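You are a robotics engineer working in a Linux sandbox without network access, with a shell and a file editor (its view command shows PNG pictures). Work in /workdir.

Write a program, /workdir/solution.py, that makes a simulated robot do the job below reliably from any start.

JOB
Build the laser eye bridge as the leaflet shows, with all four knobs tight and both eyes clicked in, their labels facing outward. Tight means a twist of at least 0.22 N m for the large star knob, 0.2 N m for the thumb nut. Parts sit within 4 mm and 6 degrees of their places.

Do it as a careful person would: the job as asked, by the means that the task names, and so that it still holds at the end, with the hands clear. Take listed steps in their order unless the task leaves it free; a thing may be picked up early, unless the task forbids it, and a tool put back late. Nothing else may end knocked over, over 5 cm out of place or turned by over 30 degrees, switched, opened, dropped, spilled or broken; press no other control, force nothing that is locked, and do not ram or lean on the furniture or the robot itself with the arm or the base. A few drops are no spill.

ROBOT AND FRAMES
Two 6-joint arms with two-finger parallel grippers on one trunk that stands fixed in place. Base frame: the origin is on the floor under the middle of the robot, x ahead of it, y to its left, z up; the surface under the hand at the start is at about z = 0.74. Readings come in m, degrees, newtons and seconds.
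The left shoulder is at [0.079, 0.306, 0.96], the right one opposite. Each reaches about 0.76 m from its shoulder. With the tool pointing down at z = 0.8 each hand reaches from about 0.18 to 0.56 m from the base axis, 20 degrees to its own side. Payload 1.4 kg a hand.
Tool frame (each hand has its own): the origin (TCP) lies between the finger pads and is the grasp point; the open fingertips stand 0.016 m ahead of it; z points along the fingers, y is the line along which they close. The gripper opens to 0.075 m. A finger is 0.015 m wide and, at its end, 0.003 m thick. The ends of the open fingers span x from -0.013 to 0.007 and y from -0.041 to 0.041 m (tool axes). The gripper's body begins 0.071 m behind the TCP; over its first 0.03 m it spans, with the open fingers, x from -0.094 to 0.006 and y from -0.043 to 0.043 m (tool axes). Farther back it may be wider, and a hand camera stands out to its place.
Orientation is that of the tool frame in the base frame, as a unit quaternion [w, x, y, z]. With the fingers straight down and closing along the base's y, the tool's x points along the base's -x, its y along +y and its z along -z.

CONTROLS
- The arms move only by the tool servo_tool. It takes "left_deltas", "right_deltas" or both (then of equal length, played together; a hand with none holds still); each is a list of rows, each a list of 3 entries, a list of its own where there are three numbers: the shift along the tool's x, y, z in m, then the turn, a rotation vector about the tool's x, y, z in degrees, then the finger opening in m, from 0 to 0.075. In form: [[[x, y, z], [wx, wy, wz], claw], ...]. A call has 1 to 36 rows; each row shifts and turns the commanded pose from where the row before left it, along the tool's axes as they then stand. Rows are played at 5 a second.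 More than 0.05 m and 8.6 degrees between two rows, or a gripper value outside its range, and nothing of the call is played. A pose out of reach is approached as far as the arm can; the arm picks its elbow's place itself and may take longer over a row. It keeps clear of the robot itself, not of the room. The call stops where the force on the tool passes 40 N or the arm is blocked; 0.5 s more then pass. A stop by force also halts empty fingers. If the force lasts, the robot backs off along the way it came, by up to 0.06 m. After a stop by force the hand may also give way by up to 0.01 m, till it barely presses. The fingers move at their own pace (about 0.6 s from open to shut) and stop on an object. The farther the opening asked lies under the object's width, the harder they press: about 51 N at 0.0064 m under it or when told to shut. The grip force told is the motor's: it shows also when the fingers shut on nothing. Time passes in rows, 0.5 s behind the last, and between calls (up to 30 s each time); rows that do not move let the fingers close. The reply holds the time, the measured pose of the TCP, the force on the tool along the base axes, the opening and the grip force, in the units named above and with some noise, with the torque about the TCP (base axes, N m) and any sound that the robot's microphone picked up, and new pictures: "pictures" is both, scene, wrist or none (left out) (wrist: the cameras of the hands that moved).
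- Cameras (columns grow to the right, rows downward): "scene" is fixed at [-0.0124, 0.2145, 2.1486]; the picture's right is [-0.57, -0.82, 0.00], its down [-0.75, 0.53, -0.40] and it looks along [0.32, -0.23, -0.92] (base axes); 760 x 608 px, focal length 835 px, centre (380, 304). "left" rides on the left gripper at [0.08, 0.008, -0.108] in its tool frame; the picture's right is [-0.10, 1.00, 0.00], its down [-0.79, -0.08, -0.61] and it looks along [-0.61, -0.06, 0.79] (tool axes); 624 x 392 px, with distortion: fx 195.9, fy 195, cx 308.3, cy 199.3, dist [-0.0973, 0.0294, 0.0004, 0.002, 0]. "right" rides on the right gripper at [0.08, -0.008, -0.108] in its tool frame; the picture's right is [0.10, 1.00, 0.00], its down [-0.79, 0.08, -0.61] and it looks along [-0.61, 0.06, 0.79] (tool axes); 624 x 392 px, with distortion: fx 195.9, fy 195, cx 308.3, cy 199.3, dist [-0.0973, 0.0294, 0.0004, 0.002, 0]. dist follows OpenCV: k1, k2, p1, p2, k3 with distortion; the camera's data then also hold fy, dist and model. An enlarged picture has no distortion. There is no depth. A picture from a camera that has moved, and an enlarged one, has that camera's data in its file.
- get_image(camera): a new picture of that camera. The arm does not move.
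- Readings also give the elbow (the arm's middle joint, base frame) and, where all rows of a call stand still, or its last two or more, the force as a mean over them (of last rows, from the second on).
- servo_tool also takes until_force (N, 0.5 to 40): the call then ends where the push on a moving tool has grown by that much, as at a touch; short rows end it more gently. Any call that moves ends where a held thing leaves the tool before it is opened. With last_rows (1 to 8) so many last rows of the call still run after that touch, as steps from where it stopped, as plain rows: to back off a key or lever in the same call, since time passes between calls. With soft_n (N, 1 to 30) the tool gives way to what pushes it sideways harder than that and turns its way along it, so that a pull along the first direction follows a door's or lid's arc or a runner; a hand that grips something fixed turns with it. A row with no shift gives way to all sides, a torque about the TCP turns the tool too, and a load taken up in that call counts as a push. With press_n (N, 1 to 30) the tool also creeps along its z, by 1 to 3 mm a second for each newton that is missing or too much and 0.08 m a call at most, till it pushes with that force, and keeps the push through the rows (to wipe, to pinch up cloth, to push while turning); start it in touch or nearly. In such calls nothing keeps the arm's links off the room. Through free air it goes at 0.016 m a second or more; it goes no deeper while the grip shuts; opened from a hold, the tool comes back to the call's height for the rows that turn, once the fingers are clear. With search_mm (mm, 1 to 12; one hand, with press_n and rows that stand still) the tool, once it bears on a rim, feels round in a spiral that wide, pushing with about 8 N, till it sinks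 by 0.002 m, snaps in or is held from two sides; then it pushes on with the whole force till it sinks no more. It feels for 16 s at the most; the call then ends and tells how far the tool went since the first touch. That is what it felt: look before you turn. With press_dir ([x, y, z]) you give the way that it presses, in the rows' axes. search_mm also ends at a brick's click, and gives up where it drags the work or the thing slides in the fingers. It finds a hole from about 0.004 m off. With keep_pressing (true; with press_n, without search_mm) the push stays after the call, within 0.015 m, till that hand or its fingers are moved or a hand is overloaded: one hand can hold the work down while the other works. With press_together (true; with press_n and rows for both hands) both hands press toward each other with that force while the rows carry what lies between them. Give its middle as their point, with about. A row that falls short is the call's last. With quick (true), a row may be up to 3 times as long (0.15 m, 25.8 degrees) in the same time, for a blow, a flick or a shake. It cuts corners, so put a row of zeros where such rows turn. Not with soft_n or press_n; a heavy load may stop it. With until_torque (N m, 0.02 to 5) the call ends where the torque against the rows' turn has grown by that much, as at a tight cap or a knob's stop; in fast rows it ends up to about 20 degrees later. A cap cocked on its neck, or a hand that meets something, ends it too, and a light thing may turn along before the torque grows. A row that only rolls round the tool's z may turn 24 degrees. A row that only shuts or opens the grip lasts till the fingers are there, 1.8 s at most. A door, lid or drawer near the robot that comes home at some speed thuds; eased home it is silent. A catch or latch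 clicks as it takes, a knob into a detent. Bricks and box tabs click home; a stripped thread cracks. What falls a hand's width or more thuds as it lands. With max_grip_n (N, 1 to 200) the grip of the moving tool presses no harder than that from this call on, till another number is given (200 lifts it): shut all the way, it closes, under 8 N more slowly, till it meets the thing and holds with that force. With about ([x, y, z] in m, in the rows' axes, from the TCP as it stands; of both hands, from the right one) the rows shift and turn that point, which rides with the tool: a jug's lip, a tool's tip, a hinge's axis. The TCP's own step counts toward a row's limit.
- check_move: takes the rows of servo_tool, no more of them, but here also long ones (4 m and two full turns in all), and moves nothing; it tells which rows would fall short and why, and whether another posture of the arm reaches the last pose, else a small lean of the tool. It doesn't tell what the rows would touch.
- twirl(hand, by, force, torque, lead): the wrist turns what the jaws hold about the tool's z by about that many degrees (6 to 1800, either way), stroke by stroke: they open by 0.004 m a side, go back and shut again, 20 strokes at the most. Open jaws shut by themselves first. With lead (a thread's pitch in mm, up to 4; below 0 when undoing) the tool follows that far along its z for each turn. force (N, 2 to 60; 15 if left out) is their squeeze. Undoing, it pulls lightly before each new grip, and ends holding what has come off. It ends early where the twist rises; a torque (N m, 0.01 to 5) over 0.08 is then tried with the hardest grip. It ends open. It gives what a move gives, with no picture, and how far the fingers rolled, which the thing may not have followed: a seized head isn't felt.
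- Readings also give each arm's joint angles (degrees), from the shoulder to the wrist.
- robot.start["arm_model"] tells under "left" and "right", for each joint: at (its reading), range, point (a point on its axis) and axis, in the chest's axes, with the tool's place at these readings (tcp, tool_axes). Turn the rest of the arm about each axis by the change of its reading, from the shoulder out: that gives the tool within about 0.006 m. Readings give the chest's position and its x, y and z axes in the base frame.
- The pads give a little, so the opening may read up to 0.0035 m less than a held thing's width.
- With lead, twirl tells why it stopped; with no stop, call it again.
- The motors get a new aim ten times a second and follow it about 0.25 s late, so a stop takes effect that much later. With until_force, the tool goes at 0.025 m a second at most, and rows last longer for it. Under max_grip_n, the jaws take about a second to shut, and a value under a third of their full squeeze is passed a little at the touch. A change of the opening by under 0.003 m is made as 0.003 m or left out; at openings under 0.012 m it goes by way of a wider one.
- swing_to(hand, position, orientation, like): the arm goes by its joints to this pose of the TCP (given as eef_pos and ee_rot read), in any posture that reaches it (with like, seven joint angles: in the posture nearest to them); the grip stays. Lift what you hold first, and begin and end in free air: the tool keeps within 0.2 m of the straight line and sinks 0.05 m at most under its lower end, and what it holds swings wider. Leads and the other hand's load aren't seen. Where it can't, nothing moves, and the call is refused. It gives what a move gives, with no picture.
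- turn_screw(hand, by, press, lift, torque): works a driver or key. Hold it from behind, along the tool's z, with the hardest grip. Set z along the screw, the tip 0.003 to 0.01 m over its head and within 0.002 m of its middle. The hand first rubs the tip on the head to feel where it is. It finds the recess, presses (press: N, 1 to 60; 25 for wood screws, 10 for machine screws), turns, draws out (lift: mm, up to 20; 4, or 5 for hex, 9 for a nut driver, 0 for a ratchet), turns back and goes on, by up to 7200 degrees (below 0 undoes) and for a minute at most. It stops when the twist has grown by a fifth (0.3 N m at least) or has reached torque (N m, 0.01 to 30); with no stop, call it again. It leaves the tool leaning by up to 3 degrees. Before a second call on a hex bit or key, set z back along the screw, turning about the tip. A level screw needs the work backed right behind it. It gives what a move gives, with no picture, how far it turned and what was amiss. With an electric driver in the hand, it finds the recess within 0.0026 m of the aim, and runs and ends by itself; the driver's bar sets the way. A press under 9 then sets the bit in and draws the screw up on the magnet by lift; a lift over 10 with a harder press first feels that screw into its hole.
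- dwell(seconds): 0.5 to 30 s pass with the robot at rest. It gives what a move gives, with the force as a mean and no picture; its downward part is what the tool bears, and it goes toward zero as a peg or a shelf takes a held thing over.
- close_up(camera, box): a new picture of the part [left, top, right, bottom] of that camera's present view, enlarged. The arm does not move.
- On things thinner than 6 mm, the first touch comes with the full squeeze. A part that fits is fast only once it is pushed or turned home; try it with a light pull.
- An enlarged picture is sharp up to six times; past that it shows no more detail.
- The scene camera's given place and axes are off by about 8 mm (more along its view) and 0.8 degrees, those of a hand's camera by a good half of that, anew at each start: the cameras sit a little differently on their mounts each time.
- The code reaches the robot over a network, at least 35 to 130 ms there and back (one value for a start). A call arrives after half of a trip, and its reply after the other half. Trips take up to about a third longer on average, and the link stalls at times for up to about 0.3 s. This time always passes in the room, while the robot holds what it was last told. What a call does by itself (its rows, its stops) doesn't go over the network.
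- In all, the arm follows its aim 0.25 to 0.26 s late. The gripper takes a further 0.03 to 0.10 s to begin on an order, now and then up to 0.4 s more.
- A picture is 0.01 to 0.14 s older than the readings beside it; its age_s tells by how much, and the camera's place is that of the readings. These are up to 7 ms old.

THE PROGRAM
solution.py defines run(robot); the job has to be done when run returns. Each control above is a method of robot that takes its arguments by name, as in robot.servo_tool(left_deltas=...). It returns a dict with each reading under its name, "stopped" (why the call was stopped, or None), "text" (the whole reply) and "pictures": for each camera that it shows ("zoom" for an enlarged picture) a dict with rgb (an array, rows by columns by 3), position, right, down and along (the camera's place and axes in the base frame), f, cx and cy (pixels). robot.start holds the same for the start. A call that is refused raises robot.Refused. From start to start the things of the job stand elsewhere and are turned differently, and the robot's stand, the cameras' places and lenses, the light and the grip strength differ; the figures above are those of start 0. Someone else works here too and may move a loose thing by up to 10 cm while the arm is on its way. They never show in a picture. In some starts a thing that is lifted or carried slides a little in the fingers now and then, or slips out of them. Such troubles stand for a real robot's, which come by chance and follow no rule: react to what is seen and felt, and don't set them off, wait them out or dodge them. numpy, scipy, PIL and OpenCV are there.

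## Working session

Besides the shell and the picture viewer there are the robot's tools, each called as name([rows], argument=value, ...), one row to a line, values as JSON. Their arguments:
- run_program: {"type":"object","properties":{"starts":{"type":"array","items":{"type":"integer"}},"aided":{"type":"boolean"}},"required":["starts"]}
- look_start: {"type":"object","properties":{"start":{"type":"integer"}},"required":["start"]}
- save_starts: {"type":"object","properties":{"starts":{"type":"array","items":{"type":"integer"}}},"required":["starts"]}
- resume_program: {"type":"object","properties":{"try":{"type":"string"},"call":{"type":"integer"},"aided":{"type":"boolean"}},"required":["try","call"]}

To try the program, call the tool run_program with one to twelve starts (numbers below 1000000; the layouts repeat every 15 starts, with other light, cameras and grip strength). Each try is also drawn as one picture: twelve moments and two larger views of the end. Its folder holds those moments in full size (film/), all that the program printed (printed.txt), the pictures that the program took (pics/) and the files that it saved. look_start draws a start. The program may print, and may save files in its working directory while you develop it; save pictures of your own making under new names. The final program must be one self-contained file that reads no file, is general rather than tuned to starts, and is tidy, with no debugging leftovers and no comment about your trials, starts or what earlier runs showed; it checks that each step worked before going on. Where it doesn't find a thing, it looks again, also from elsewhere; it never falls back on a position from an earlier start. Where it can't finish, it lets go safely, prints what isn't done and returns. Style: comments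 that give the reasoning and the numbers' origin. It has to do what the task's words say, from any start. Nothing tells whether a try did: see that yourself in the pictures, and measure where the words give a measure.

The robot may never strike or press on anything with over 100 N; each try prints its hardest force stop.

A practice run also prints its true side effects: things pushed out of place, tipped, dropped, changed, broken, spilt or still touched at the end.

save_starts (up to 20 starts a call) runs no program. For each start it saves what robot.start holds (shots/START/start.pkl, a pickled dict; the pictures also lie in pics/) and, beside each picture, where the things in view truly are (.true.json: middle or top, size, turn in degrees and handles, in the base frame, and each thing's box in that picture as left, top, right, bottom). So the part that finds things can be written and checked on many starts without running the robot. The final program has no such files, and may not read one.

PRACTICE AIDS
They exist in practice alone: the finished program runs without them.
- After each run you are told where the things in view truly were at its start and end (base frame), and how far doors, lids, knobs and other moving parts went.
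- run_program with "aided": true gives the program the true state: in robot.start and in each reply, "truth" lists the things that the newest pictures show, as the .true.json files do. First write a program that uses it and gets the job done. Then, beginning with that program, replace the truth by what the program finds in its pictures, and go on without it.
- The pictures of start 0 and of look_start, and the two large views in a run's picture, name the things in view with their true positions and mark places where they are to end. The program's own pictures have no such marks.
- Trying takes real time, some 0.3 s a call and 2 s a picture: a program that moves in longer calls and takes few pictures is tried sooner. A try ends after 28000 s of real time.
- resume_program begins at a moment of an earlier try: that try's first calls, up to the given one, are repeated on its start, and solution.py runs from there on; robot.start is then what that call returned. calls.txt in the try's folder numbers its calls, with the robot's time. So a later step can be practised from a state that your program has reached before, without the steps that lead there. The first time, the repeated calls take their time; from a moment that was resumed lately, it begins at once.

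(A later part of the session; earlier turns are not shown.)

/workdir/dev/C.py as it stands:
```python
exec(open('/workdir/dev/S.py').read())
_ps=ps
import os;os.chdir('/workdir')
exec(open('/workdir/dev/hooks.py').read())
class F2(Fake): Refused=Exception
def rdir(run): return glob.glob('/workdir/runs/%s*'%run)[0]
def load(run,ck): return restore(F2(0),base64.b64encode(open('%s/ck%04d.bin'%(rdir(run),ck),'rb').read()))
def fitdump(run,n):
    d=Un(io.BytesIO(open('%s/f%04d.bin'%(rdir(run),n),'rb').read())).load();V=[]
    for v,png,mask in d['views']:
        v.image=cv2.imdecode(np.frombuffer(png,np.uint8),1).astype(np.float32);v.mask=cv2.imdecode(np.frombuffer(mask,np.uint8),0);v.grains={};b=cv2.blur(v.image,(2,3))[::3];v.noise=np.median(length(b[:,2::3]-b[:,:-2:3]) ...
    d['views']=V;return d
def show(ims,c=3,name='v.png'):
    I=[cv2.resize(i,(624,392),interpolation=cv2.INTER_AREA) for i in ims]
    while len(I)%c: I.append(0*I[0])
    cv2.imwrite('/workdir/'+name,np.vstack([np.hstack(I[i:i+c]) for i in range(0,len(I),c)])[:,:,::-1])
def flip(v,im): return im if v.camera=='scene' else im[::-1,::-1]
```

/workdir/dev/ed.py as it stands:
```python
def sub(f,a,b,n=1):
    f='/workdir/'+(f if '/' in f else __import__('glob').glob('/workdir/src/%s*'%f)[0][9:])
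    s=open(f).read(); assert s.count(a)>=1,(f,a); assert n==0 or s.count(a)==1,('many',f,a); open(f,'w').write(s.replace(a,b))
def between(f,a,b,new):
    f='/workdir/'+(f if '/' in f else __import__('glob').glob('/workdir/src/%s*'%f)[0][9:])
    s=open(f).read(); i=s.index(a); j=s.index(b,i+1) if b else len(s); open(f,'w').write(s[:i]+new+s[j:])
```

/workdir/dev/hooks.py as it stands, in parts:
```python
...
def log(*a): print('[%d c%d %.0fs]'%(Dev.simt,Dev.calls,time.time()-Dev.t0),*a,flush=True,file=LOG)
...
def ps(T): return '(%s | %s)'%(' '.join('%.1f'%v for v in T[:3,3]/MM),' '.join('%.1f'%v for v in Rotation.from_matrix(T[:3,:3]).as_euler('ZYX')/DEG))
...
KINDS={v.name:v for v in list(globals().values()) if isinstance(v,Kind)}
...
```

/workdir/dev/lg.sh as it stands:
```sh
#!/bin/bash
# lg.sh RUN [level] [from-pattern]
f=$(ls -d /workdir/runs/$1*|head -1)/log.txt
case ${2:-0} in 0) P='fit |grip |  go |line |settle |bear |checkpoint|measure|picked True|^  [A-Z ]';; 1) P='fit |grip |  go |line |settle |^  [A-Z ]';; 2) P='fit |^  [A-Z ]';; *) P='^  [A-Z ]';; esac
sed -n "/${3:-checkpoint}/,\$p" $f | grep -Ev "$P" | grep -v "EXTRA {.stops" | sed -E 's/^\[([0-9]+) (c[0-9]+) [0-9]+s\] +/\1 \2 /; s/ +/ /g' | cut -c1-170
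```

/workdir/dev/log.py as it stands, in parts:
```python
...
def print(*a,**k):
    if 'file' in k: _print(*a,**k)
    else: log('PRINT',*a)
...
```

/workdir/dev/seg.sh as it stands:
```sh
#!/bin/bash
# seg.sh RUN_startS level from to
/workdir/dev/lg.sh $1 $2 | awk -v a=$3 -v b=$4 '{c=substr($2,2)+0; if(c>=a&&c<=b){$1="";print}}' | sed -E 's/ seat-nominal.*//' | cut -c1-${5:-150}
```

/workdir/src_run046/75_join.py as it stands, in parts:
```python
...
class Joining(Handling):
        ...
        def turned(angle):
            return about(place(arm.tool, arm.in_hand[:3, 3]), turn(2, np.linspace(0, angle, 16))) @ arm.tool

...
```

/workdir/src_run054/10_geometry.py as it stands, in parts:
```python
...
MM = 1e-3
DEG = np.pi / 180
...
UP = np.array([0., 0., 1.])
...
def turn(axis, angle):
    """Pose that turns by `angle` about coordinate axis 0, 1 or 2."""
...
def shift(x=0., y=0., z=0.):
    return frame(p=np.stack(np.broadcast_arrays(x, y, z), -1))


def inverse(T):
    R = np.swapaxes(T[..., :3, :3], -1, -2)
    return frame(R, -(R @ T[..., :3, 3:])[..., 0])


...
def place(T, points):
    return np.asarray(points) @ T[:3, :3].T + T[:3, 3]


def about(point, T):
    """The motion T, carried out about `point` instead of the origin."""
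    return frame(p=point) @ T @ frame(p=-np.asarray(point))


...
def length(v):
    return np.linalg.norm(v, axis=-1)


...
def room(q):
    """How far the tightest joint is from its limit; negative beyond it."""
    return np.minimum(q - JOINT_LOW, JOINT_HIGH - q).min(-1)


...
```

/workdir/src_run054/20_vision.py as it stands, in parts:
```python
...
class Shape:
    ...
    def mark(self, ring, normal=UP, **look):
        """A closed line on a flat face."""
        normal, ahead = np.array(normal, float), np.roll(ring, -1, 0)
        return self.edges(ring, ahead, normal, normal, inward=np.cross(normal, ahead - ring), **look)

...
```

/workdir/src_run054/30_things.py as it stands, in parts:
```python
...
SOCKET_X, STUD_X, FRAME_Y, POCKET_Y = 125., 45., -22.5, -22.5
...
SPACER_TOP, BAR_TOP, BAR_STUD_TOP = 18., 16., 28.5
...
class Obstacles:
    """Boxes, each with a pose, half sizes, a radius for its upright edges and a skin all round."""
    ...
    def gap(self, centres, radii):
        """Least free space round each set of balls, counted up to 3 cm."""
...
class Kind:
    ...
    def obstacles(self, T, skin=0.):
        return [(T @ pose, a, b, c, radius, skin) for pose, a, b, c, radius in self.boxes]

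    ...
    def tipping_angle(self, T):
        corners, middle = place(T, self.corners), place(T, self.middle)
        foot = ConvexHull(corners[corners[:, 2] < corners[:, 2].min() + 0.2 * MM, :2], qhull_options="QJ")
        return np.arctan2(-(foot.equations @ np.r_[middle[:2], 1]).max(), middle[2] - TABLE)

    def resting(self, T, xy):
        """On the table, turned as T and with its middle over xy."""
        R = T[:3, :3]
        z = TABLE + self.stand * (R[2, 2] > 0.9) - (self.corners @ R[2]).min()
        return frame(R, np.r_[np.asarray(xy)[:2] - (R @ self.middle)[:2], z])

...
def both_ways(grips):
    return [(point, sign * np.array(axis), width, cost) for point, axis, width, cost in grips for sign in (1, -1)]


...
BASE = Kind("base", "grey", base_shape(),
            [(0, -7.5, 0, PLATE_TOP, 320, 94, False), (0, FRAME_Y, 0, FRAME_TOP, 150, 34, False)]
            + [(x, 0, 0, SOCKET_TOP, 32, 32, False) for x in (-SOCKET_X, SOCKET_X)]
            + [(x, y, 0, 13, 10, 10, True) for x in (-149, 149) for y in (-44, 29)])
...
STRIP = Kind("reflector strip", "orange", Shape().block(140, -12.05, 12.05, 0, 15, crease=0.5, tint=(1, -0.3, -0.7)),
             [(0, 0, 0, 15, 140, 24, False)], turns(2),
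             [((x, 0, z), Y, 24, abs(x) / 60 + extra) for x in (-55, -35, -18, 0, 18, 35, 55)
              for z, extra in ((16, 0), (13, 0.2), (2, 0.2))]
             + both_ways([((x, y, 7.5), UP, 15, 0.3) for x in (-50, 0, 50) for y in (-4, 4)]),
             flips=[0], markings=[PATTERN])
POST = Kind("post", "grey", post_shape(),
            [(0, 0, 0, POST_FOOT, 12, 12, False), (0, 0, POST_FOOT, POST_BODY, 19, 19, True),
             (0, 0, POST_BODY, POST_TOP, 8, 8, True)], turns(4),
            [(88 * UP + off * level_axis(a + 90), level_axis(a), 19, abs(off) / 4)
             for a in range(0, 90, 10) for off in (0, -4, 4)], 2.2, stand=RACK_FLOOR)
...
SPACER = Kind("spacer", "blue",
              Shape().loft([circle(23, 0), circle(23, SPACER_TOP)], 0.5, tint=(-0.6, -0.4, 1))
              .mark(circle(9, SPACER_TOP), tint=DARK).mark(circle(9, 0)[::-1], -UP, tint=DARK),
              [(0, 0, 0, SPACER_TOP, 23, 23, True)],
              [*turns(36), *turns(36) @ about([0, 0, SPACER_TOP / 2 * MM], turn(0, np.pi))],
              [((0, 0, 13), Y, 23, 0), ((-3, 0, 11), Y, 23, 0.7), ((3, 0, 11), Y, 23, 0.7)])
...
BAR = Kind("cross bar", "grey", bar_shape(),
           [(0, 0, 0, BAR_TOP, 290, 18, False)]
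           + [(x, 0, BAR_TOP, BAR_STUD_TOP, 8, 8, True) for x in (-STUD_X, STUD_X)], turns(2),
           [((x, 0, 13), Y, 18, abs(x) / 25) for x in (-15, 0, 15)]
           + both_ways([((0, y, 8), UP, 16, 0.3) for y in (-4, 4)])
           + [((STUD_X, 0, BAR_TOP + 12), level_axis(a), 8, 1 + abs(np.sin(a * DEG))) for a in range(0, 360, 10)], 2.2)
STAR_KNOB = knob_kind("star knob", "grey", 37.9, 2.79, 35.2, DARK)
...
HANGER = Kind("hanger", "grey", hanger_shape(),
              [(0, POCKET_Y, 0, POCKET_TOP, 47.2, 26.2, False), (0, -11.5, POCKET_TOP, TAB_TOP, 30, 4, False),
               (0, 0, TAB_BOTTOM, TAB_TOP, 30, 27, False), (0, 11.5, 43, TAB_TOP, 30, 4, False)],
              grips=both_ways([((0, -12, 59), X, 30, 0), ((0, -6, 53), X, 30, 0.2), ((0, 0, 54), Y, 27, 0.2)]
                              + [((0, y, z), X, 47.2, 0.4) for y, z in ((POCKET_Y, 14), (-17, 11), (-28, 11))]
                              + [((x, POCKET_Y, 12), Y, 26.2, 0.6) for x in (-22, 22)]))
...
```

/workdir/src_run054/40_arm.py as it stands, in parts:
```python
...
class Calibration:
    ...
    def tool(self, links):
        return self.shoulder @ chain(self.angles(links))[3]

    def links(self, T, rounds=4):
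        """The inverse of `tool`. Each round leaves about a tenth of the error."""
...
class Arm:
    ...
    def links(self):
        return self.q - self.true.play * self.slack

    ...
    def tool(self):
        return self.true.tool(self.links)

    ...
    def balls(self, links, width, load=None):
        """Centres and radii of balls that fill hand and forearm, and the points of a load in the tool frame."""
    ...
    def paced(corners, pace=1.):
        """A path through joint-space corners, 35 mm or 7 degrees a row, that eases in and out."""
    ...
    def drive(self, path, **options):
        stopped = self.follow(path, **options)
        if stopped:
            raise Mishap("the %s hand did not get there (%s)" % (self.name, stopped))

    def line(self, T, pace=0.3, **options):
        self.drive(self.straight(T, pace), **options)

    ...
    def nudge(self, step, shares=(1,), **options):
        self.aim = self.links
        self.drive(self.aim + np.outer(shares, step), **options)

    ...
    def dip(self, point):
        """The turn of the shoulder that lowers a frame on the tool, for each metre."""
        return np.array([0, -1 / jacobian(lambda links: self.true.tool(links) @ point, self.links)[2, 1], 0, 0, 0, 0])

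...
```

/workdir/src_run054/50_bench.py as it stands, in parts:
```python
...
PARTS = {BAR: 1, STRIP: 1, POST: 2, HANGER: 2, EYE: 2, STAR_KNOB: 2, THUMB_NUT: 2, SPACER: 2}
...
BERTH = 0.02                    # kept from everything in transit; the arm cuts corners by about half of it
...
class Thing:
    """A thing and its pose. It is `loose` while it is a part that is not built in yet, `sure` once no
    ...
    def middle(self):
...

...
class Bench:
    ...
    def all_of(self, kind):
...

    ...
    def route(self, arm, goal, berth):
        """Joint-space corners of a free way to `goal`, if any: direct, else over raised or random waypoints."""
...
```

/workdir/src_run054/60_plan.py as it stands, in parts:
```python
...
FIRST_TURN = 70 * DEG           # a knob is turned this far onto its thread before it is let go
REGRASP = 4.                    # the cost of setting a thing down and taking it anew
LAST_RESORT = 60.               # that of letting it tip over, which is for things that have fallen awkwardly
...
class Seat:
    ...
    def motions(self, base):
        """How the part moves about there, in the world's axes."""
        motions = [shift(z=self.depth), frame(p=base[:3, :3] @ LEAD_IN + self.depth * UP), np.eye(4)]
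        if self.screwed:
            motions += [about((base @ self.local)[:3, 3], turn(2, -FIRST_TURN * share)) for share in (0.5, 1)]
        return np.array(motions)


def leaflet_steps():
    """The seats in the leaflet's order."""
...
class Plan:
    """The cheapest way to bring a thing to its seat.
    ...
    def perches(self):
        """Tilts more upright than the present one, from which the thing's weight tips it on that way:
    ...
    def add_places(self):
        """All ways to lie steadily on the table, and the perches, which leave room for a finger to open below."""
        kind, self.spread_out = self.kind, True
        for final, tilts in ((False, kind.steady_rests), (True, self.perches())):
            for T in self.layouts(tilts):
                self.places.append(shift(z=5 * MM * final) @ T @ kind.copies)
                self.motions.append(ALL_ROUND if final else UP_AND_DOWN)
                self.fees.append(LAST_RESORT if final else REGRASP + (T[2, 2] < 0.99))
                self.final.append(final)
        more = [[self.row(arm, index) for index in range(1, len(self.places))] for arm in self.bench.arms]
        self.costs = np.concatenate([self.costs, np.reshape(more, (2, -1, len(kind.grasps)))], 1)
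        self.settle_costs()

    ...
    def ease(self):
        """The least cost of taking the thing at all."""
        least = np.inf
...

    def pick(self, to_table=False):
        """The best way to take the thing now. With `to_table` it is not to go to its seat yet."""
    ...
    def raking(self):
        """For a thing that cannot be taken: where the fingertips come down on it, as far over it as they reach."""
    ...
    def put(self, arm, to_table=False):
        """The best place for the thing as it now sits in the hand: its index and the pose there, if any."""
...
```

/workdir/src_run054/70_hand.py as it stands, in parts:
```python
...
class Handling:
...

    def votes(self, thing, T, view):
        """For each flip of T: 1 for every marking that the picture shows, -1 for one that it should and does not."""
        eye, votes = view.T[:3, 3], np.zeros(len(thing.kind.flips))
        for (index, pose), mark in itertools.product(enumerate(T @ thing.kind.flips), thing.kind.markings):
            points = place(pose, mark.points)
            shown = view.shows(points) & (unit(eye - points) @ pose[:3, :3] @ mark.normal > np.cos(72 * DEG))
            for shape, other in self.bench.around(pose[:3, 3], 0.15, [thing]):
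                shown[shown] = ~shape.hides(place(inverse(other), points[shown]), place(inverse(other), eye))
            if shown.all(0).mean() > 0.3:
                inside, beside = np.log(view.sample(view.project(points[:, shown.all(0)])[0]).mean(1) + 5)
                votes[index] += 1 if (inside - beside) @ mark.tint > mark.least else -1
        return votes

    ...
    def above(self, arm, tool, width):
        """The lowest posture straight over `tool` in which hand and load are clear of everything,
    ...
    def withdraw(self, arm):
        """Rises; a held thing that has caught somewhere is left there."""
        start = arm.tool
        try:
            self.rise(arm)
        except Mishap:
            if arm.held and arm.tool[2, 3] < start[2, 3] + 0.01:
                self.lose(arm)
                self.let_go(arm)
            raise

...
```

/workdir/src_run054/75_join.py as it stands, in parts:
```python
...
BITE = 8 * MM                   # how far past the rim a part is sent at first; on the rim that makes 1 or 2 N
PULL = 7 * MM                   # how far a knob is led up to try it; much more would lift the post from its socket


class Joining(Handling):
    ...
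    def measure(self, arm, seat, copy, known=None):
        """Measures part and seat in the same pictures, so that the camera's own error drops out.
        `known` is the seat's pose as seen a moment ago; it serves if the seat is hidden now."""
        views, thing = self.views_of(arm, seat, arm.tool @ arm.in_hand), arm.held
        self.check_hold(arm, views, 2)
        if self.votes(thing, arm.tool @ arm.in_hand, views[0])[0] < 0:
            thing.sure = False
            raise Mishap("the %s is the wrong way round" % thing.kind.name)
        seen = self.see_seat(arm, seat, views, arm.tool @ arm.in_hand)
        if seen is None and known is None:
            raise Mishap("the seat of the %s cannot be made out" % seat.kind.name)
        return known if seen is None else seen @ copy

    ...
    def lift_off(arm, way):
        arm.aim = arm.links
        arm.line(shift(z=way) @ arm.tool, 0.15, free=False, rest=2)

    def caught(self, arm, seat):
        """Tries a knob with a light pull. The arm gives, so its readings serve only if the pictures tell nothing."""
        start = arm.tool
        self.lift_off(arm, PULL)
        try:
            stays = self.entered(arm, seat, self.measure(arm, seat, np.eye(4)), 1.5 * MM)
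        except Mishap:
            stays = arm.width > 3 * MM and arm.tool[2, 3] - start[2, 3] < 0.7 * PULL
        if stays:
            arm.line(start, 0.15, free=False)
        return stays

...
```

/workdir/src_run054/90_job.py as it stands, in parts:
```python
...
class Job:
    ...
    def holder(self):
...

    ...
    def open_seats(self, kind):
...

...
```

```bash
cd /workdir && grep -h "votes reflector" runs/0{39,42,46,50,51,54}*/log.txt | awk '{print $(NF-2)}' | cut -d/ -f1 | sort -n | uniq -c | head -12 | tr '\n' ';'; echo; dev/seg.sh 054_start110 2 108 175 130 | grep -v "settle\|bear 2.5\|checkpoint\| grip \|votes\| line \| go \|^ c[0-9]* fit"; dev/seg.sh 054_start110 2 290 382 130 | grep "PICK\|PUT\|scan\|picked\|gauge"; echo; dev/seg.sh 054_start116 2 268 400 140 | grep -v "settle\|bear 2.5\|checkpoint\|votes\| line \|^ c[0-9]* fit\|scan scene$\|-52\. 5\."
```

```text
    159 0.];      1 0.06;      2 0.07;      1 0.08;      3 0.10;      4 0.11;      4 0.12;     16 0.13;     21 0.14;     24 0.15;     24 0.16;     25 0.17;
 c113 picked True moved [-0.77 -0.29 -0.67 | -0.29 0.19 0.09] in hand pinch [ 0.16 0.11 15.39]
 c119 measure: part-home [-5.35 -0.45 16.85 | 0.30 -0.75 0.11] depth 4.8
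 c125 measure: part-home [2.41 -0.52 8.48 | 0.52 -0.39 -0.17] depth 4.8
 c129 measure: part-home [-0.07 -0.24 1.89 | 0.47 0.24 -0.01] depth 4.8
 c137 gauge reflector strip 2.5 [0.30 -0.68 3.08 | 0.64 -0.56 -0.01]
 c138 PRINT Step not done, as the reflector strip does not sit in its place; trying again.
 c140 scan scene
 c140 PICK reflector strip [486.77 94.35 758.58] left cost 3.0 tilt 24 open 42 pinch [-0. 0. 16.]
 c152 picked True moved [-0.25 0.29 -2.41 | -0.46 0.64 -0.06] in hand pinch [-0.88 -0.08 15.58]
 c158 measure: part-home [-5.82 1.05 16.33 | -0.05 -0.09 0.37] depth 4.8
 c163 measure: part-home [2.52 -0.01 10.28 | -0.15 -0.06 -0.20] depth 4.8
 c168 measure: part-home [1.32 -0.28 8.68 | -0.26 0.17 -0.13] depth 4.8
 c172 measure: part-home [-0.12 0.31 0.88 | 0.13 0.81 -0.24] depth 4.8
 c297 gauge spacer 0.0 [1.32 1.25 -0.32 | -0.08 0.17 -1.83]
 c299 scan scene
 c299 PICK spacer [281.45 361.89 748.82] left cost 2.5 tilt 15 open 41 pinch [ 0. -0. 13.]
 c310 picked True moved [-1.29 0.12 1.40 | -0.01 0.63 1.02] in hand pinch [ 0.12 -0.01 13.65]
 c336 gauge spacer -0.7 [1.33 0.44 0.35 | 0.21 -0.02 -0.37]
 c338 scan scene
 c338 PICK cross bar [ 621.32 -224.1 748.03] right cost 3.3 tilt 50 open 26 pinch [-45. 0. 28.]
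 c351 picked True moved [-1.15 -0.90 0.18 | -0.15 0.26 0.35] in hand pinch [-45.09 -0.97 29.13]
 c376 gauge cross bar -0.1 [2.14 -0.26 0.68 | 0.01 -0.53 -0.04]
 c380 scan scene -hanger [ 581. -406. 759.] +hanger [ 532. -348. 757.] up[ 0. -0.9 0.5]
 c380 PICK star knob [588.16 269.75 756.67] left cost 2.0 tilt 45 open 53 pinch [ 0. 0. 21.]

 c268 PICK cross bar [ 662. -180.95 747.12] right cost 2.9 tilt 45 open 26 pinch [-45. 0. 28.]
 c269 grip 26.0 -> 25.7 0.1 moved [-0.08 0.13 0.59 | -0.03 0.08 0.00]
 c270 go right [ 6. 59. 67. 11. -3. 2.] err [-0.09 -0.34 0.26 -0.14 -0.06 0.05] 6s
 c277 grip 0.0 -> 6.6 55.4 moved [0.23 -0.16 0.09 | -0.04 -0.05 -0.03]
 c279 picked True moved [1.98 -0.44 -0.45 | -0.29 0.77 0.54] in hand pinch [-44.82 0.67 27.6 ]
 c280 STOPPED servo_tool stopped in row 7 (right hand): the held thing left the tool; the commanded pose is now the measured one
 c281 PRINT Step not done, as the right hand did not get there (stopped in row 7 (right hand): the held thing left the tool; the commanded p
 c285 scan scene +cross bar [ 697. -213. 748.] up[-0. -1. -0.]
 c287 grip 12.0 -> 12.0 0.2 moved [-0.33 0.12 -0.90 | -0.01 0.16 0.14]
 c287 go right [ 6. 67. 54. 12. -7. -2.] err [ 0.13 -0.06 -0.92 1.35 0.22 0.21] 19s
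 c290 bear 3.0 err [3.70 1.80 -0.22 | 0.06 -0.44 0.07] F [5.9, 0.8, 1.2] tw -0.09 w 12.0
 c302 grip 75.0 -> 74.6 0.0 moved [0.39 0.24 0.16 | 0.14 0.02 -0.19]
 c302 go right [ -7. 69. 47. 38. -30. 60.] err [-0.05 0.12 -0.3 0.47 0.18 -0.01] 8s
 c304 scan right +cross bar [ 632. -203. 748.] up[ 0. -1. 0.]
 c306 grip 12.0 -> 11.6 0.2 moved [0.08 -0.08 0.00 | -0.01 -0.01 -0.01]
 c307 go left [-27. 76. 33. 33. 35. 32.] err [ 0.16 1.75 -2.73 0.46 0.26 -0. ] 19s
 c308 SIGHT cross bar True [20.04 -23.07 1.53 | -34.26 176.60 0.06] pic 139
 c312 go left [52. 5. 97. 69. 1. 7.] err [-0.46 -0.08 1.4 -0.51 -0.61 -0.07] 10s
 c316 go right [ 6. 72. 33. 49. -19. -65.] err [ 0.06 0.97 -1.91 0.75 0.11 -0.01] 7s
 c318 scan right
 c319 go right [ -6. 57. 60. 30. -22. 71.] err [ 0.04 0.07 0.73 -0.24 -0.03 -0.14] 6s
 c321 scan right +cross bar [ 634. -224. 748.] up[ 0. -1. 0.]
 c321 PRINT Step not done, as the cross bar is out of reach; trying again.
 c330 go right [ 7. 72. 32. 47. 2. 74.] err [ 0.04 1.03 -1.89 0.83 -0.09 -0.33] 7s
 c332 scan right +cross bar [ 636. -225. 749.] up[ 0. -1. -0.]
 c332 PRINT Step not done, as the cross bar is out of reach; trying again.
 c340 go right [ 4. 46. 81. 12. -24. -80.] err [-0.12 -0.8 1.13 -0.41 -0.01 -0.09] 8s
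 c342 scan right
 c343 go right [-10. 73. 37. 51. -34. 83.] err [-0.06 0.11 -0.58 0.04 0.11 -0.24] 8s
 c345 scan right +cross bar [ 633. -235. 764.] up[-0. -0.2 -1. ]
 c345 PICK cross bar [ 633.03 -234.77 763.77] right cost 65.5 tilt 25 open 32 pinch [-0.02 -0.63 10.29]
 c346 grip 32.0 -> 32.1 0.1 moved [-0.86 0.21 -2.33 | 0.11 0.35 -0.18]
 c347 go right [ 4. 59. 58. 41. 7. 87.] err [-0.17 0.59 -0.45 -0.25 -0.35 0.03] 8s
 c353 grip 0.0 -> 15.3 54.5 moved [2.71 0.25 3.67 | -0.07 -0.42 0.33]
 c356 picked True moved [-0.64 -0.53 -7.77 | -1.31 -1.64 -0.81] in hand pinch [ 9.45 0.41 -10.97]
 c357 go right [ -7. 32. 109. 45. 38. 15.] err [ 0.19 0.04 -0.49 0.53 -0.01 -0.15] 11s
 c361 grip 18.8 -> 19.2 0.1 moved [-0.86 -0.65 0.32 | -0.20 0.19 -0.01]
 c363 grip 27.3 -> 27.3 0.0 moved [-0.43 -0.04 -0.33 | 0.01 0.01 -0.05]
 c373 grip 75.0 -> 75.0 0.0 moved [0.47 0.53 -0.80 | 0.08 0.01 -0.28]
 c373 go right [-32. 53. 74. 69. -10. 17.] err [-0.02 0.02 0.23 -0.32 0.01 0.13] 6s
 c375 scan right +cross bar [ 332. -440. 748.] up[-0. -1. -0.]
 c375 PICK cross bar [ 332.21 -440.27 748.48] right cost 12.4 tilt 33 open 22 pinch [45. -3.34 30.2 ]
 c376 grip 22.0 -> 22.1 0.1 moved [0.99 0.58 -0.29 | -0.04 -0.03 0.10]
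 c377 go right [ -3. 46. 99. 50. 31. -63.] err [-0.13 0.01 -0.06 -0.44 -0.24 0.41] 10s
 c383 grip 0.0 -> 6.6 55.7 moved [-0.23 -0.18 -0.11 | 0.04 0.10 0.07]
 c386 picked True moved [2.07 0.15 -0.41 | -1.60 1.40 0.04] in hand pinch [42.8 -4.77 29.87]
 c387 go right [ 29. 13. 105. 14. 17. 17.] err [-0.07 0.04 -0.63 0.48 0.01 -0.12] 7s
 c389 PRINT Step not done, as the cross bar has slid in the fingers; trying again.
 c391 go right [ 27. 13. 102. 17. 9. 12.] err [-0.11 0.22 -0.02 -0.02 0.21 0.11] 2s
 c396 measure: part-home [-7.72 -1.23 36.04 | 0.01 1.56 -0.08] depth 25.0
```

```bash
cd /workdir && ls runs/054_start116/ck03[0-4]* runs/054_start110/ck03[3-8]*; dev/seg.sh 054_start110 2 338 360 130 | grep -v "settle\| grip "; cat > dev/t59.py <<'E'
exec(open('/workdir/dev/C.py').read())
job=load('054_start116',322);th=job.bench.lost[-1];job.bench.things.append(th)
for t in job.bench.things: print(t.kind.name,(t.middle/MM).round())
print(th.T.round(2))
P=Plan(job.bench,th,job.open_seats(BAR)[0]);c=P.pick();print(c.cost,P.ease(),len(P.places))
import collections
C=collections.defaultdict(list)
for i,pl in enumerate(P.places):
    T=pl[0];m=place(T,BAR.middle)
    C[tuple((m[:2]/MM).round()),round(T[2,2],1)].append('%.0f:%.0f'%(np.degrees(np.arctan2(T[1,2],T[0,2])) if T[2,2]<.99 else np.degrees(np.arctan2(T[1,0],T[0,0])),P.togo[i]))
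for k,v in C.items(): print([float(x) for x in k[0]],k[1],*v)
E
python dev/t59.py
```

```text
runs/054_start110/ck0337.bin
runs/054_start110/ck0351.bin
runs/054_start110/ck0377.bin
runs/054_start116/ck0308.bin
runs/054_start116/ck0322.bin
runs/054_start116/ck0333.bin
 c338 scan scene
 c338 PICK cross bar [ 621.32 -224.1 748.03] right cost 3.3 tilt 50 open 26 pinch [-45. 0. 28.]
 c339 go left [52. 5. 97. 69. 1. 7.] err [-0.03 -0.78 -0.12 0.17 0.16 -0.09] 7s
 c341 go right [ -3. 49. 87. -3. -29. -21.] err [-0.16 -0.23 0.68 0.23 0.04 0.04] 12s
 c344 line err [-0.69 -0.47 -0.36 | -0.07 0.11 -0.15] F [-1.7, 0.6, 1.3] sag [ 0.02 0.1 0.01 -0.68 -0.07 0.01]
 c346 line err [-1.23 0.73 -1.50 | -0.06 0.45 0.09] F [-5.0, -0.1, 2.6] sag [ 0.09 0.14 -0.03 -0.53 -0.06 -0.05]
 c350 line err [0.13 -0.43 4.98 | -0.15 -0.32 -0.11] F [0.7, 0.0, -4.6] sag [ 0.09 -0.15 0.17 -0.52 0.11 0.01]
 c351 picked True moved [-1.15 -0.90 0.18 | -0.15 0.26 0.35] in hand pinch [-45.09 -0.97 29.13]
 c351 === checkpoint 351 cross bar held
 c352 go right [44. 32. 73. 28. 23. 28.] err [ 0.11 -0.08 0.47 -0.22 -0.07 0.08] 4s
 c354 line err [-0.18 -1.40 -2.86 | -0.37 0.05 0.29] F [3.8, 3.2, -1.3] sag [ 0.03 -0.14 0.3 -0.76 0.09 -0.34]
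 c357 measure: part-home [-8.69 1.29 36.17 | 0.33 0.00 0.19] depth 25.0
 c358 line err [2.24 -0.22 3.04 | 0.44 -0.21 -0.23] F [-4.8, -3.5, -3.0] sag [-0.03 -0.15 0.09 -0.74 0.06 -0.3 ]
base [496. -49. 747.]
leaflet [ 856. -100.  808.]
reflector strip [482. -49. 755.]
thumb nut [458. 304. 756.]
spacer [ 505. -174.  870.]
thumb nut [350.  89. 755.]
spacer [504.  76. 870.]
rack [630. 242. 755.]
post [504.  76. 818.]
post [ 505. -174.  818.]
hanger [ 524. -390.  759.]
laser eye [ 540. -277.  749.]
laser eye [406. -82. 751.]
hanger [ 573. -190.  759.]
star knob [659. 108. 757.]
star knob [598. 104. 756.]
cross bar [ 634. -224.  748.]
[[ 0.19  0.    0.98  0.63]
 [-0.98 -0.    0.19 -0.23]
 [ 0.   -1.    0.    0.75]
 [ 0.    0.    0.    1.  ]]
inf 8.318882404100645 350
[505.0, -49.0] 1.0 -90:0
[350.0, 460.0] 1.0 0:9 20:8 40:8 60:7 80:7 100:8 120:8 140:10 160:11
[350.0, 460.0] 0.0 90:inf 110:inf 130:inf 150:inf 170:inf -170:inf -150:inf -130:inf -110:inf -90:inf -70:inf -50:inf -30:inf -10:inf 10:inf 30:inf 50:inf 70:inf
[330.0, -340.0] 1.0 0:7 20:8 40:9 60:8 80:8 100:8 120:7 140:7 160:7
[330.0, -340.0] 0.0 90:inf 110:inf 130:inf 150:inf 170:inf -170:inf -150:inf -130:inf -110:inf -90:inf -70:inf -50:inf -30:inf -10:inf 10:inf 30:inf 50:inf 70:inf
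[330.0, -440.0] 1.0 0:7 20:8 40:9 60:8 80:7 100:7 120:7 140:7 160:7
[330.0, -440.0] 0.0 90:inf 110:inf 130:inf 150:inf 170:inf -170:inf -150:inf -130:inf -110:inf -90:inf -70:inf -50:inf -30:inf -10:inf 10:inf 30:inf 50:inf 70:inf
[310.0, -240.0] 1.0 40:7 80:7 100:7 120:8 140:7
[310.0, -240.0] 0.0 130:inf 170:inf -170:inf -150:inf -130:inf -50:inf -10:inf 10:inf 30:inf 50:inf
[310.0, 240.0] 1.0 40:8 60:7 80:7 120:7 140:6
[310.0, 240.0] 0.0 130:inf 150:inf 170:inf -150:inf -130:inf -50:inf -30:inf -10:inf 30:inf 50:inf
[310.0, 360.0] 1.0 40:8 60:8 80:8 100:9 120:9 140:10
[310.0, 360.0] 0.0 130:inf 150:inf 170:inf -170:inf -150:inf -130:inf -50:inf -30:inf -10:inf 10:inf 30:inf 50:inf
[470.0, 460.0] 1.0 0:7 20:7 40:7 60:7 100:7 120:7 140:7 160:7
[470.0, 460.0] 0.0 90:inf 110:inf 130:inf 150:inf -170:inf -150:inf -130:inf -110:inf -90:inf -70:inf -50:inf -30:inf 10:inf 30:inf 50:inf 70:inf
[350.0, 460.0] 0.9 -90:60 -70:60 -50:60 -30:60 -10:60 10:60 30:60 50:60 70:60 90:60 110:60 130:60 150:60 170:60 -170:60 -150:60 -130:60 -110:60 -90:60 -70:60 -50:60 -30:60 -10:60 10:60 30:60 50:60 70:60 90:60 110:60 130:60 150:60 170:60 -170:60 -150:60 -130:60 -110:60
[330.0, -340.0] 0.9 -90:60 -70:60 -50:60 -30:60 -10:60 10:60 30:60 50:60 70:60 90:60 110:60 130:60 150:60 170:60 -170:60 -150:60 -130:60 -110:60 -90:60 -70:60 -50:60 -30:60 -10:60 10:60 30:60 50:60 70:60 90:60 110:60 130:60 150:60 170:60 -170:60 -150:60 -130:60 -110:60
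[330.0, -440.0] 0.9 -90:60 -70:60 -50:60 -30:60 -10:60 10:60 30:60 50:60 70:60 90:60 110:60 130:60 150:60 170:60 -170:60 -150:60 -130:60 -110:60 -90:60 -70:60 -50:60 -30:60 -10:60 10:60 30:60 50:60 70:60 90:60 110:60 130:60 150:60 170:60 -170:60 -150:60 -130:60 -110:60
[310.0, -240.0] 0.9 -50:60 -10:60 10:60 30:60 50:60 130:60 170:60 -170:60 -150:60 -130:60 -50:60 -10:60 10:60 30:60 50:60 130:60 170:60 -170:60 -150:60 -130:60
[310.0, 240.0] 0.9 -50:60 -30:60 -10:60 50:60 130:60 150:60 170:60 -130:60 -50:60 -30:60 -10:60 50:60 130:60 150:60 170:60 -130:60
[310.0, 360.0] 0.9 -50:60 -30:60 -10:60 10:60 30:60 50:60 130:60 150:60 170:60 -170:60 -150:60 -130:60 -50:60 -30:60 -10:60 10:60 30:60 50:60 130:60 150:60 170:60 -170:60 -150:60 -130:60
[470.0, 460.0] 0.9 -90:60 -70:60 -50:60 -30:60 30:60 50:60 70:60 90:60 110:60 130:60 150:60 -150:60 -130:60 -110:60 -90:60 -70:60 -50:60 -30:60 30:60 50:60 70:60 90:60 110:60 130:60 150:60 -150:60 -130:60 -110:60
```

```bash
cd /workdir && cat > /tmp/e.py <<'E'
exec(open('/workdir/dev/ed.py').read())
sub('30','''           + both_ways([((0, y, 8), UP, 16, 0.3) for y in (-4, 4)])
''','''           + both_ways([((0, y, 8), UP, 16, 0.3) for y in (-4, 4)]                      # for a bar on its side
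                       + [((STUD_X, y, BAR_TOP + 11), X, 8, 2) for y in (-3, 3)])
''')
E
python /tmp/e.py; python dev/t59.py | sed -n '22,26p' | cut -c1-200; cat > dev/t60.py <<'E'
exec(open('/workdir/dev/C.py').read())
job=load('054_start116',322);bench=job.bench;job.seats=leaflet_steps()
for kind in [KINDS[k.replace('_',' ')] for k in sys.argv[1:]]:
  for rest in kind.rests:
    out=[]
    for p in ((.65,-.52),(.33,-.33)):
      s=''
      for h in range(0,360,45):
        th=Thing(kind,kind.resting(turn(2,h*DEG)@rest,p));th.sure=True;bench.things.append(th)
        P=Plan(bench,th,[x for x in job.seats if x.kind is kind][0])
        if kind in(STRIP,POST,SPACER):
            keep=bench.things;bench.things=[t for t in keep if t.loose or t.kind not in PARTS];P=Plan(bench,th,[x for x in job.seats if x.kind is kind][0]);bench.things=keep
        c=P.pick();s+=' %2.0f'%c.cost if c.arm else '  R' if P.raking().arm and np.isinf(P.ease()) else '  -' if np.isinf(P.ease()) else '  x'
        bench.things.remove(th)
      out.append(s)
    print(kind.name,rest[2,:3].round(1),'tip %.0f'%(kind.tipping_angle(rest)/DEG),*out,sep=' |',flush=True)
E
(timeout 560 python dev/t60.py cross_bar laser_eye post spacer > /tmp/a.txt &  timeout 560 python dev/t60.py hanger reflector_strip star_knob thumb_nut > /tmp/b.txt; wait); cat /tmp/a.txt /tmp/b.txt
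```

```text
17.67059168107054 8.318882404100645 350
[505.0, -49.0] 1.0 -90:0
[350.0, 460.0] 1.0 0:9 20:8 40:8 60:7 80:7 100:8 120:8 140:10 160:11
[350.0, 460.0] 0.0 90:9 110:9 130:9 150:10 170:15 -170:15 -150:15 -130:15 -110:10 -90:9 -70:9 -50:9 -30:9 -10:10 10:11 30:11 50:10 70:9
[330.0, -340.0] 1.0 0:7 20:8 40:9 60:8 80:8 100:8 120:7 140:7 160:7
cross bar |[0. 0. 1.] |tip 47 |  3  3  3  5  3  3  3  5 |  3  4  4  3  3  4  4  3
cross bar |[-1.  0.  0.] |tip 3 | 16 11  4  7  5  5 11 16 | 11  4  4  5  5  4  5  5
cross bar |[-0. -1.  0.] |tip 41 | 14 11 10 11 13 18 21 16 |  4  9 10  6  4  4  4  4
cross bar |[ 0.  0. -1.] |tip 8 | 63 69 71 66 63 69 71 66 | 61 61 61 61 61 61 61 61
laser eye |[0. 0. 1.] |tip 16 | 10 10  9  4  3  3  2 10 |  2  5  3  6  2  4  4  3
laser eye |[0. 1. 0.] |tip 67 | 15 17 15 13 10  9  7 14 |  9 10 10 10  9 10 12 12
laser eye |[-1.  0.  0.] |tip 23 | 16 16 14 11  9 11  9 16 | 11 11 10 10 11 10 10 10
laser eye |[-0. -1.  0.] |tip 67 | 11 10  8 11 10 11  9 13 |  2  7  8  7  2  2  2  2
laser eye |[1. 0. 0.] |tip 23 |  7 13 13 12 11 11  9 10 |  8  8  2  3  3  4  3  8
laser eye |[ 0.  0. -1.] |tip 16 | 10 14 14 17 15 11  9 11 |  9 10 10 11  9 11 10 13
post |[0. 0. 1.] |tip 3 |  2  2  2  2  2  2  2  2 |  1  1  1  1  1  1  1  1
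post |[ 1.   0.3 -0. ] |tip 15 | 10 17 16 13 14 18 10 10 | 10  4  4  4  4  3  4 10
post |[-1.   0.3  0. ] |tip 15 | 13 16 17  7  4  6 19 14 |  3  3  3  6 10 10  3  3
hanger |[0. 0. 1.] |tip 23 |  9 10 10  7  8  3  3  8 |  2  4  4  6  2  4  4  4
hanger |[-0.  -0.9  0.5] |tip 40 | 14  9  7 13 17 11 10 15 |  1  7  7  5  1  1  1  1
hanger |[-0.9 -0.4 -0. ] |tip 2 |  x 14  9  8 12 12 15  x | 11  9 13 12 13  9 10 11
hanger |[0. 1. 0.] |tip 7 | 79 72 70 76 14 10  7 13 | 10 11 12 13  8  8 62 12
hanger |[1. 0. 0.] |tip 5 |  4  9  x  x  x  x 14  7 | 17 12  7  7  9  8  6  8
hanger |[-1.  0.  0.] |tip 5 |  x  x 13  9  8 13  x  x |  9 10  8 14 20 11  8 10
hanger |[ 0.9 -0.4  0. ] |tip 2 |  4  5 14  x  x 16 12 12 | 10 17 15  7  8 11 13  5
hanger |[ 0.   0.8 -0.5] |tip 25 | 78 72 70 76 71 64 63 68 | 62 63 64 63 63 66 68 66
reflector strip |[0. 0. 1.] |tip 58 |  5 16 17  6  5 16 17  6 |  4  4  4  4  4  4  4  4
reflector strip |[-1.  0.  0.] |tip 6 | 74 69 15 10  9 14 69 73 | 62 11  4 10 63  7  4 13
reflector strip |[0. 1. 0.] |tip 32 | 63 69 69 65 63 69 70 65 | 62 62 62 62 62 62 62 62
reflector strip |[ 0.  0. -1.] |tip 58 |  x  x  x  x  x  x  x  x |  x  x  x  x  x  x  x  x
star knob |[0. 0. 1.] |tip 28 |  2  2  2  3  2  2  2  3 |  3  3  2  2  3  3  2  2
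```

```bash
cd /workdir && sed -n '/def all_rests/,/^def level_axis/p' src/30_things.py | tail -36; grep -n "^STRIP = " -B2 -A12 src/30_things.py; grep -n "def knob_kind" -A12 src/30_things.py; grep -n "steady_rests" src/*.py; cat > dev/t61.py <<'E'
exec(open('/workdir/dev/C.py').read())
job=load('054_start110',351);b=job.bench;arm=job.holder()
H=min(b.all_of(HANGER),key=lambda t:t.middle[1]);O=Obstacles(H.obstacles())
seat=job.open_seats(BAR)[0];i,T=Plan(b,arm.held,seat).put(arm)
arr=seat.motions(b.all_of(BASE)[0].T)[1]@T
goal=job.hands.above(arm,arr@inverse(arm.in_hand),arm.width)
way=b.route(arm,goal,BERTH);print(np.array(way)/DEG)
for q in [arm.links,*arm.paced(way)]: print((q/DEG).round(),O.gap(*arm.balls(q,arm.width))/MM,O.gap(*arm.balls(q,arm.width,arm.load))/MM)
job=load('054_start110',337);b=job.bench;arm=b.arms[1];th=b.all_of(BAR)[0]
c=Plan(b,th,seat).pick();goal=job.hands.above(arm,c.tool,c.opening);arm.width=c.opening
way=b.route(arm,goal,BERTH);print(np.array(way)/DEG)
print([round(float(O.gap(*arm.balls(q,arm.width))/MM)) for q in [*arm.paced(way),arm.true.links(c.tool)]],H.middle,ps(H.T))
E
python dev/t61.py
```

```text
                for up in sorted(ups, key=lambda up: -up[2])]

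    def tipping_angle(self, T):
        corners, middle = place(T, self.corners), place(T, self.middle)
        foot = ConvexHull(corners[corners[:, 2] < corners[:, 2].min() + 0.2 * MM, :2], qhull_options="QJ")
        return np.arctan2(-(foot.equations @ np.r_[middle[:2], 1]).max(), middle[2] - TABLE)

    def resting(self, T, xy):
        """On the table, turned as T and with its middle over xy."""
        R = T[:3, :3]
        z = TABLE + self.stand * (R[2, 2] > 0.9) - (self.corners @ R[2]).min()
        return frame(R, np.r_[np.asarray(xy)[:2] - (R @ self.middle)[:2], z])

    def settled(self, T):
        """T without the errors of height and tilt, if it is near a way to rest on the table."""
        ups = np.array([R @ rest[2, :3] for rest in self.rests for R in self.copies[:, :3, :3]]) @ T[:3, :3].T
        tilt = Rotation.align_vectors([UP], [ups[ups[:, 2].argmax()]])[0]
        pose = self.resting(frame(tilt.as_matrix()) @ T, place(T, self.middle))
        return pose if tilt.magnitude() < 5 * DEG and length(pose[:3, 3] - T[:3, 3]) < 7 * MM else T

    def nearest(self, T, other):
        """Of the poses that have the same outline as T, the one nearest to another."""
        poses = (T @ self.copies[:, None] @ self.flips).reshape(-1, 4, 4)
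        return poses[np.abs(poses - other).sum((1, 2)).argmin()]

    def headings(self, T, step):
        """Turns about the upright, in steps, that make T look different."""
        alike = (self.copies[:, :3, :3] @ T[2, :3] @ T[2, :3] > 0.999).sum()
        return np.arange(0, 2 * np.pi / alike - 1e-6, step)


def turns(count):
    return turn(2, np.arange(count) * 2 * np.pi / count)


def level_axis(degrees):
295-# A pinch point 13 mm over the table keeps the fingertips 2 mm off it at any tilt. The strip is
296-# taken higher, to clear its frame. Grips off a round part's axis are for when it has fallen over.
297:STRIP = Kind("reflector strip", "orange", Shape().block(140, -12.05, 12.05, 0, 15, crease=0.5, tint=(1, -0.3, -0.7)),
298-             [(0, 0, 0, 15, 140, 24, False)], turns(2),
299-             [((x, 0, z), Y, 24, abs(x) / 60 + extra) for x in (-55, -35, -18, 0, 18, 35, 55)
300-              for z, extra in ((16, 0), (13, 0.2), (2, 0.2))]
301-             + both_ways([((x, y, 7.5), UP, 15, 0.3) for x in (-50, 0, 50) for y in (-4, 4)]),
302-             flips=[0], markings=[PATTERN])
303-POST = Kind("post", "grey", post_shape(),
304-            [(0, 0, 0, POST_FOOT, 12, 12, False), (0, 0, POST_FOOT, POST_BODY, 19, 19, True),
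305-             (0, 0, POST_BODY, POST_TOP, 8, 8, True)], turns(4),
306-            [(88 * UP + off * level_axis(a + 90), level_axis(a), 19, abs(off) / 4)
307-             for a in range(0, 90, 10) for off in (0, -4, 4)], 2.2, stand=RACK_FLOOR)
308-POST.rests[1:] = POST.steady_rests
309-SPACER = Kind("spacer", "blue",
258:def knob_kind(name, colour, diameter, lobes, flats, tint):
259-    kind = Kind(name, colour, knob_shape(diameter, lobes, tint),
260-                [(0, 0, 0, 14, 19, 19, True), (0, 0, 14, 26.5, flats + 1, flats + 1, True)], turns(6),
261-                [((0, 0, 21), Y, flats, 0), ((0, 0, 15), Y, flats, 1), ((0, 0, 20), X, diameter, 1.5),
262-                 ((0, 4, 20), X, diameter, 1.7), ((0, -4, 20), X, diameter, 1.7)])
263-    # Tipped over, it lies on its collar and on one lobe or two; it can also stand on its rim or its head.
264-    leans = [(np.arctan2(14, (across - 19) / 2), roll) for across, roll in ((diameter, 0), (flats, 30))]
265-    kind.rests[1:] = [kind.resting(turn(1, lean) @ turn(2, roll * DEG), (0, 0))
266-                      for lean, roll in leans + [(np.pi / 2, 30), (np.pi, 0)]]
267-    return kind
268-
269-
270-def marking(pairs, normal, tint, least):
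src/30_things.py:175:            self.steady_rests = ([T for T in self.rests if self.tipping_angle(T) > 12 * DEG]
src/30_things.py:308:POST.rests[1:] = POST.steady_rests
src/60_plan.py:167:        for final, tilts in ((False, kind.steady_rests), (True, self.perches())):
[[ -3.26  49.92  86.8   -2.23 -29.09 -21.62]
 [ -3.26  42.92  86.8    4.77 -29.09 -21.62]
 [ 44.36  32.49  73.09  28.08  23.05  27.75]
 [ 44.36  32.49  73.09  28.08  23.05  27.75]]
[ -3.  50.  87.  -2. -29. -22.] 30.0 30.0
[ -3.  47.  87.   0. -29. -22.] 30.0 30.0
[ -3.  43.  87.   5. -29. -21.] 30.0 30.0
[  2.  42.  85.   7. -24. -16.] 30.0 30.0
[  6.  41.  84.   9. -19. -12.] 30.0 30.0
[ 11.  40.  83.  12. -14.  -7.] 30.0 30.0
[15. 39. 81. 14. -9. -2.] 30.0 30.0
[20. 38. 80. 16. -4.  2.] 30.0 30.0
[24. 37. 79. 18.  1.  7.] 30.0 30.0
[29. 36. 78. 21.  6. 12.] 30.0 30.0
[33. 35. 76. 23. 11. 16.] 30.0 30.0
[38. 34. 75. 25. 16. 21.] 30.0 30.0
[42. 33. 74. 27. 21. 26.] 30.0 30.0
[44. 33. 73. 28. 22. 27.] 30.0 30.0
[44. 32. 73. 28. 23. 28.] 30.0 30.0
[[-51.55   4.75  96.34  68.03  -0.66  -6.46]
 [-51.55   4.75  96.34  68.03  -0.66  -6.46]
 [ -3.1   49.35  87.21  -2.61 -28.5  -21.3 ]
 [ -3.1   49.35  87.21  -2.61 -28.5  -21.3 ]]
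[30, 30, 30, 30, 30, 30, 30, 30, 30, 30, 30, 30, 30, 30, 30, 30, 30, 30, 30] [ 0.58 -0.41  0.76] (590.3 -421.5 738.9 | -148.0 0.2 0.1)
```

```bash
cd /workdir && cat > /tmp/e.py <<'E'
exec(open('/workdir/dev/ed.py').read())
sub('60','''        """All ways to lie steadily on the table, and the perches, which leave room for a finger to open below."""
        kind, self.spread_out = self.kind, True
        for final, tilts in ((False, kind.steady_rests), (True, self.perches())):
''','''        """All ways to lie steadily on the table, and the perches, which leave room for a finger to open below.
        A strip that has fallen on its face can only be turned over by standing it on its end."""
        kind, self.spread_out = self.kind, True
        rests = kind.rests if kind is STRIP and self.thing.T[2, 2] < -0.9 else kind.steady_rests
        for final, tilts in ((False, rests), (True, self.perches())):
''')
sub('70','''    def votes(self, thing, T, view):
        """For each flip of T: 1 for every marking that the picture shows, -1 for one that it should and does not."""
''','''    def votes(self, thing, T, view, strictness=1.):
        """For each flip of T: 1 for every marking that the picture shows, -1 for one that it should and does not."""
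''')
sub('70','mark.tint > mark.least else','mark.tint > strictness * mark.least else')
sub('75','''        if self.votes(thing, arm.tool @ arm.in_hand, views[0])[0] < 0:
''','''        if self.votes(thing, arm.tool @ arm.in_hand, views[0], 0.6)[0] < 0:         # the hand's shadow dulls a marking
''')
sub('75','''        arm.aim = arm.links
        arm.line(shift(z=way) @ arm.tool, 0.15, free=False, rest=2)
''','''        arm.aim, goal = arm.links, shift(z=way) @ arm.tool
        if min(room(arm.true.links(goal)), room(arm.links)) < -2 * DEG:
            arm.nudge(-way * arm.dip(np.eye(4)), np.linspace(0, 1, 5)[1:], free=False, rest=2)
        else:
            arm.line(goal, 0.15, free=False, rest=2)
''')
sub('75','''        start = arm.tool
        self.lift_off(arm, PULL)
''','''        start, links = arm.tool, arm.links
        self.lift_off(arm, PULL)
''')
sub('75','''            arm.line(start, 0.15, free=False)
''','''            arm.drive(arm.paced([arm.aim, links], 0.15), free=False)
''')
sub('60','''            motions += [about((base @ self.local)[:3, 3], turn(2, -FIRST_TURN * share)) for share in (0.5, 1)]
''','''            turned = about((base @ self.local)[:3, 3], turn(2, -FIRST_TURN * np.array([0.5, 1])))
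            motions += [*turned, shift(z=self.depth + PULL) @ turned[1]]
''')
sub('75','''PULL = 7 * MM                   # how far a knob is led up to try it; much more would lift the post from its socket
''','')
sub('60','''REGRASP = 4.  ''','''PULL = 7 * MM                   # and led up this far to try it; much more would lift the post from its socket
REGRASP = 4.  ''')
E
python /tmp/e.py; cat > dev/t62.py <<'E'
# replan knob picks and puts
exec(open('/workdir/dev/C.py').read())
import re
for d in sys.argv[1:]:
  for dd in sorted(glob.glob('runs/'+d+'*')):
    ck=None;out=[]
    for l in open(dd+'/log.txt'):
        m=re.search(r'checkpoint (\d+)',l)
        if m: ck=int(m[1])
        m=re.search(r' c(\d+) .*PICK (star knob|thumb nut) \[(.*?)\] (\w+) cost (\S+) tilt (\d+) open (\d+) pinch \[(.*)\]',l)
        if not m: continue
        kind=KINDS[m[2]];job=load(dd[5:],ck);p=np.array(m[3].split(),float)*MM
        th=[t for t in job.bench.all_of(kind) if length(t.middle-p)<.003]
        if not th: continue
        c=Plan(job.bench,th[0],job.open_seats(kind)[0]).pick()
        out.append('%s %s/%s>%.1f/%.0f'%(m[2][0],m[5],m[6],c.cost,np.arccos(-c.tool[2,2])/DEG))
    print(dd[5:],*out,sep='  ',flush=True)
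E
(timeout 500 python dev/t62.py 054 051_start10[24] > /tmp/a.txt & timeout 500 python dev/t60.py reflector_strip > /tmp/b.txt; wait); cat /tmp/a.txt /tmp/b.txt
```

```text
054_start105  s 5.8/55>5.8/55  s 2.7/55>2.8/55  t 1.1/30>1.1/30  t 1.9/50>1.9/50
054_start106  s 1.2/30>1.2/30  s 1.5/30>1.6/30  t 2.6/45>2.6/45  t 1.6/35>1.7/35
054_start107  s 5.2/55>5.3/55  s 0.9/30>0.9/30  t 2.4/45>2.4/45  t 1.8/40>1.8/40
054_start108  s 3.5/50>3.5/50  s 1.3/35>1.3/35  t 2.4/40>2.5/40  t 1.7/35>1.7/35
054_start109  s 6.1/30>2.7/50  s 1.4/30>1.4/30  s 62.9/25>62.9/25  t 2.2/45>2.3/45  t 1.6/35>1.7/35
054_start110  s 2.0/45>2.0/45  s 0.8/25>0.8/25  t 1.3/40>1.3/40  t 2.1/35>2.1/35
054_start111  s 5.3/10>5.3/10  s 0.9/30>0.9/30  s 3.2/55>3.2/55  t 1.2/35>1.2/35  t 1.6/45>1.6/45
054_start112  s 1.1/30>1.1/30  s 1.4/35>1.5/35  t 3.5/55>5.7/55  t 1.8/40>1.8/40
054_start113  s 1.6/40>1.6/40  s 2.2/30>2.2/30  t 1.1/35>1.2/35  t 4.6/50>4.6/50
054_start114  s 5.7/25>1.6/45  s 1.7/45>1.7/45  s 1.1/25>1.1/25  t 1.5/35>1.5/35  t 1.3/25>1.3/30
054_start115  s 1.9/45>2.0/45  s 2.7/50>2.7/50  t 2.0/35>2.1/50  t 2.0/25>2.1/25
054_start116  s 7.1/40>7.1/40  s 1.2/30>1.2/30  s 3.6/50>3.6/50  t 1.1/35>1.2/35  t 1.9/45>1.9/45
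051_start102  s 2.0/45>2.0/45  s 4.3/15>4.4/15  t 1.2/35>1.3/35  t 2.3/25>2.3/25
051_start104  t 6.6/35>1.3/35  s 1.1/25>1.1/25  s 2.0/40>2.0/40  t 0.9/30>0.9/30  t 1.9/50>1.9/50
reflector strip |[0. 0. 1.] |tip 58 |  5 16 17  6  5 16 17  6 |  4  4  4  4  4  4  4  4
reflector strip |[-1.  0.  0.] |tip 6 | 74 69 15 10  9 14 69 73 | 62 11  4 10 63  7  4 13
reflector strip |[0. 1. 0.] |tip 32 | 63 69 69 65 63 69 70 65 | 62 62 62 62 62 62 62 62
reflector strip |[ 0.  0. -1.] |tip 58 | 11 17 18 13 11 17 18 13 | 12 12 12 12 12 12 12 12
```

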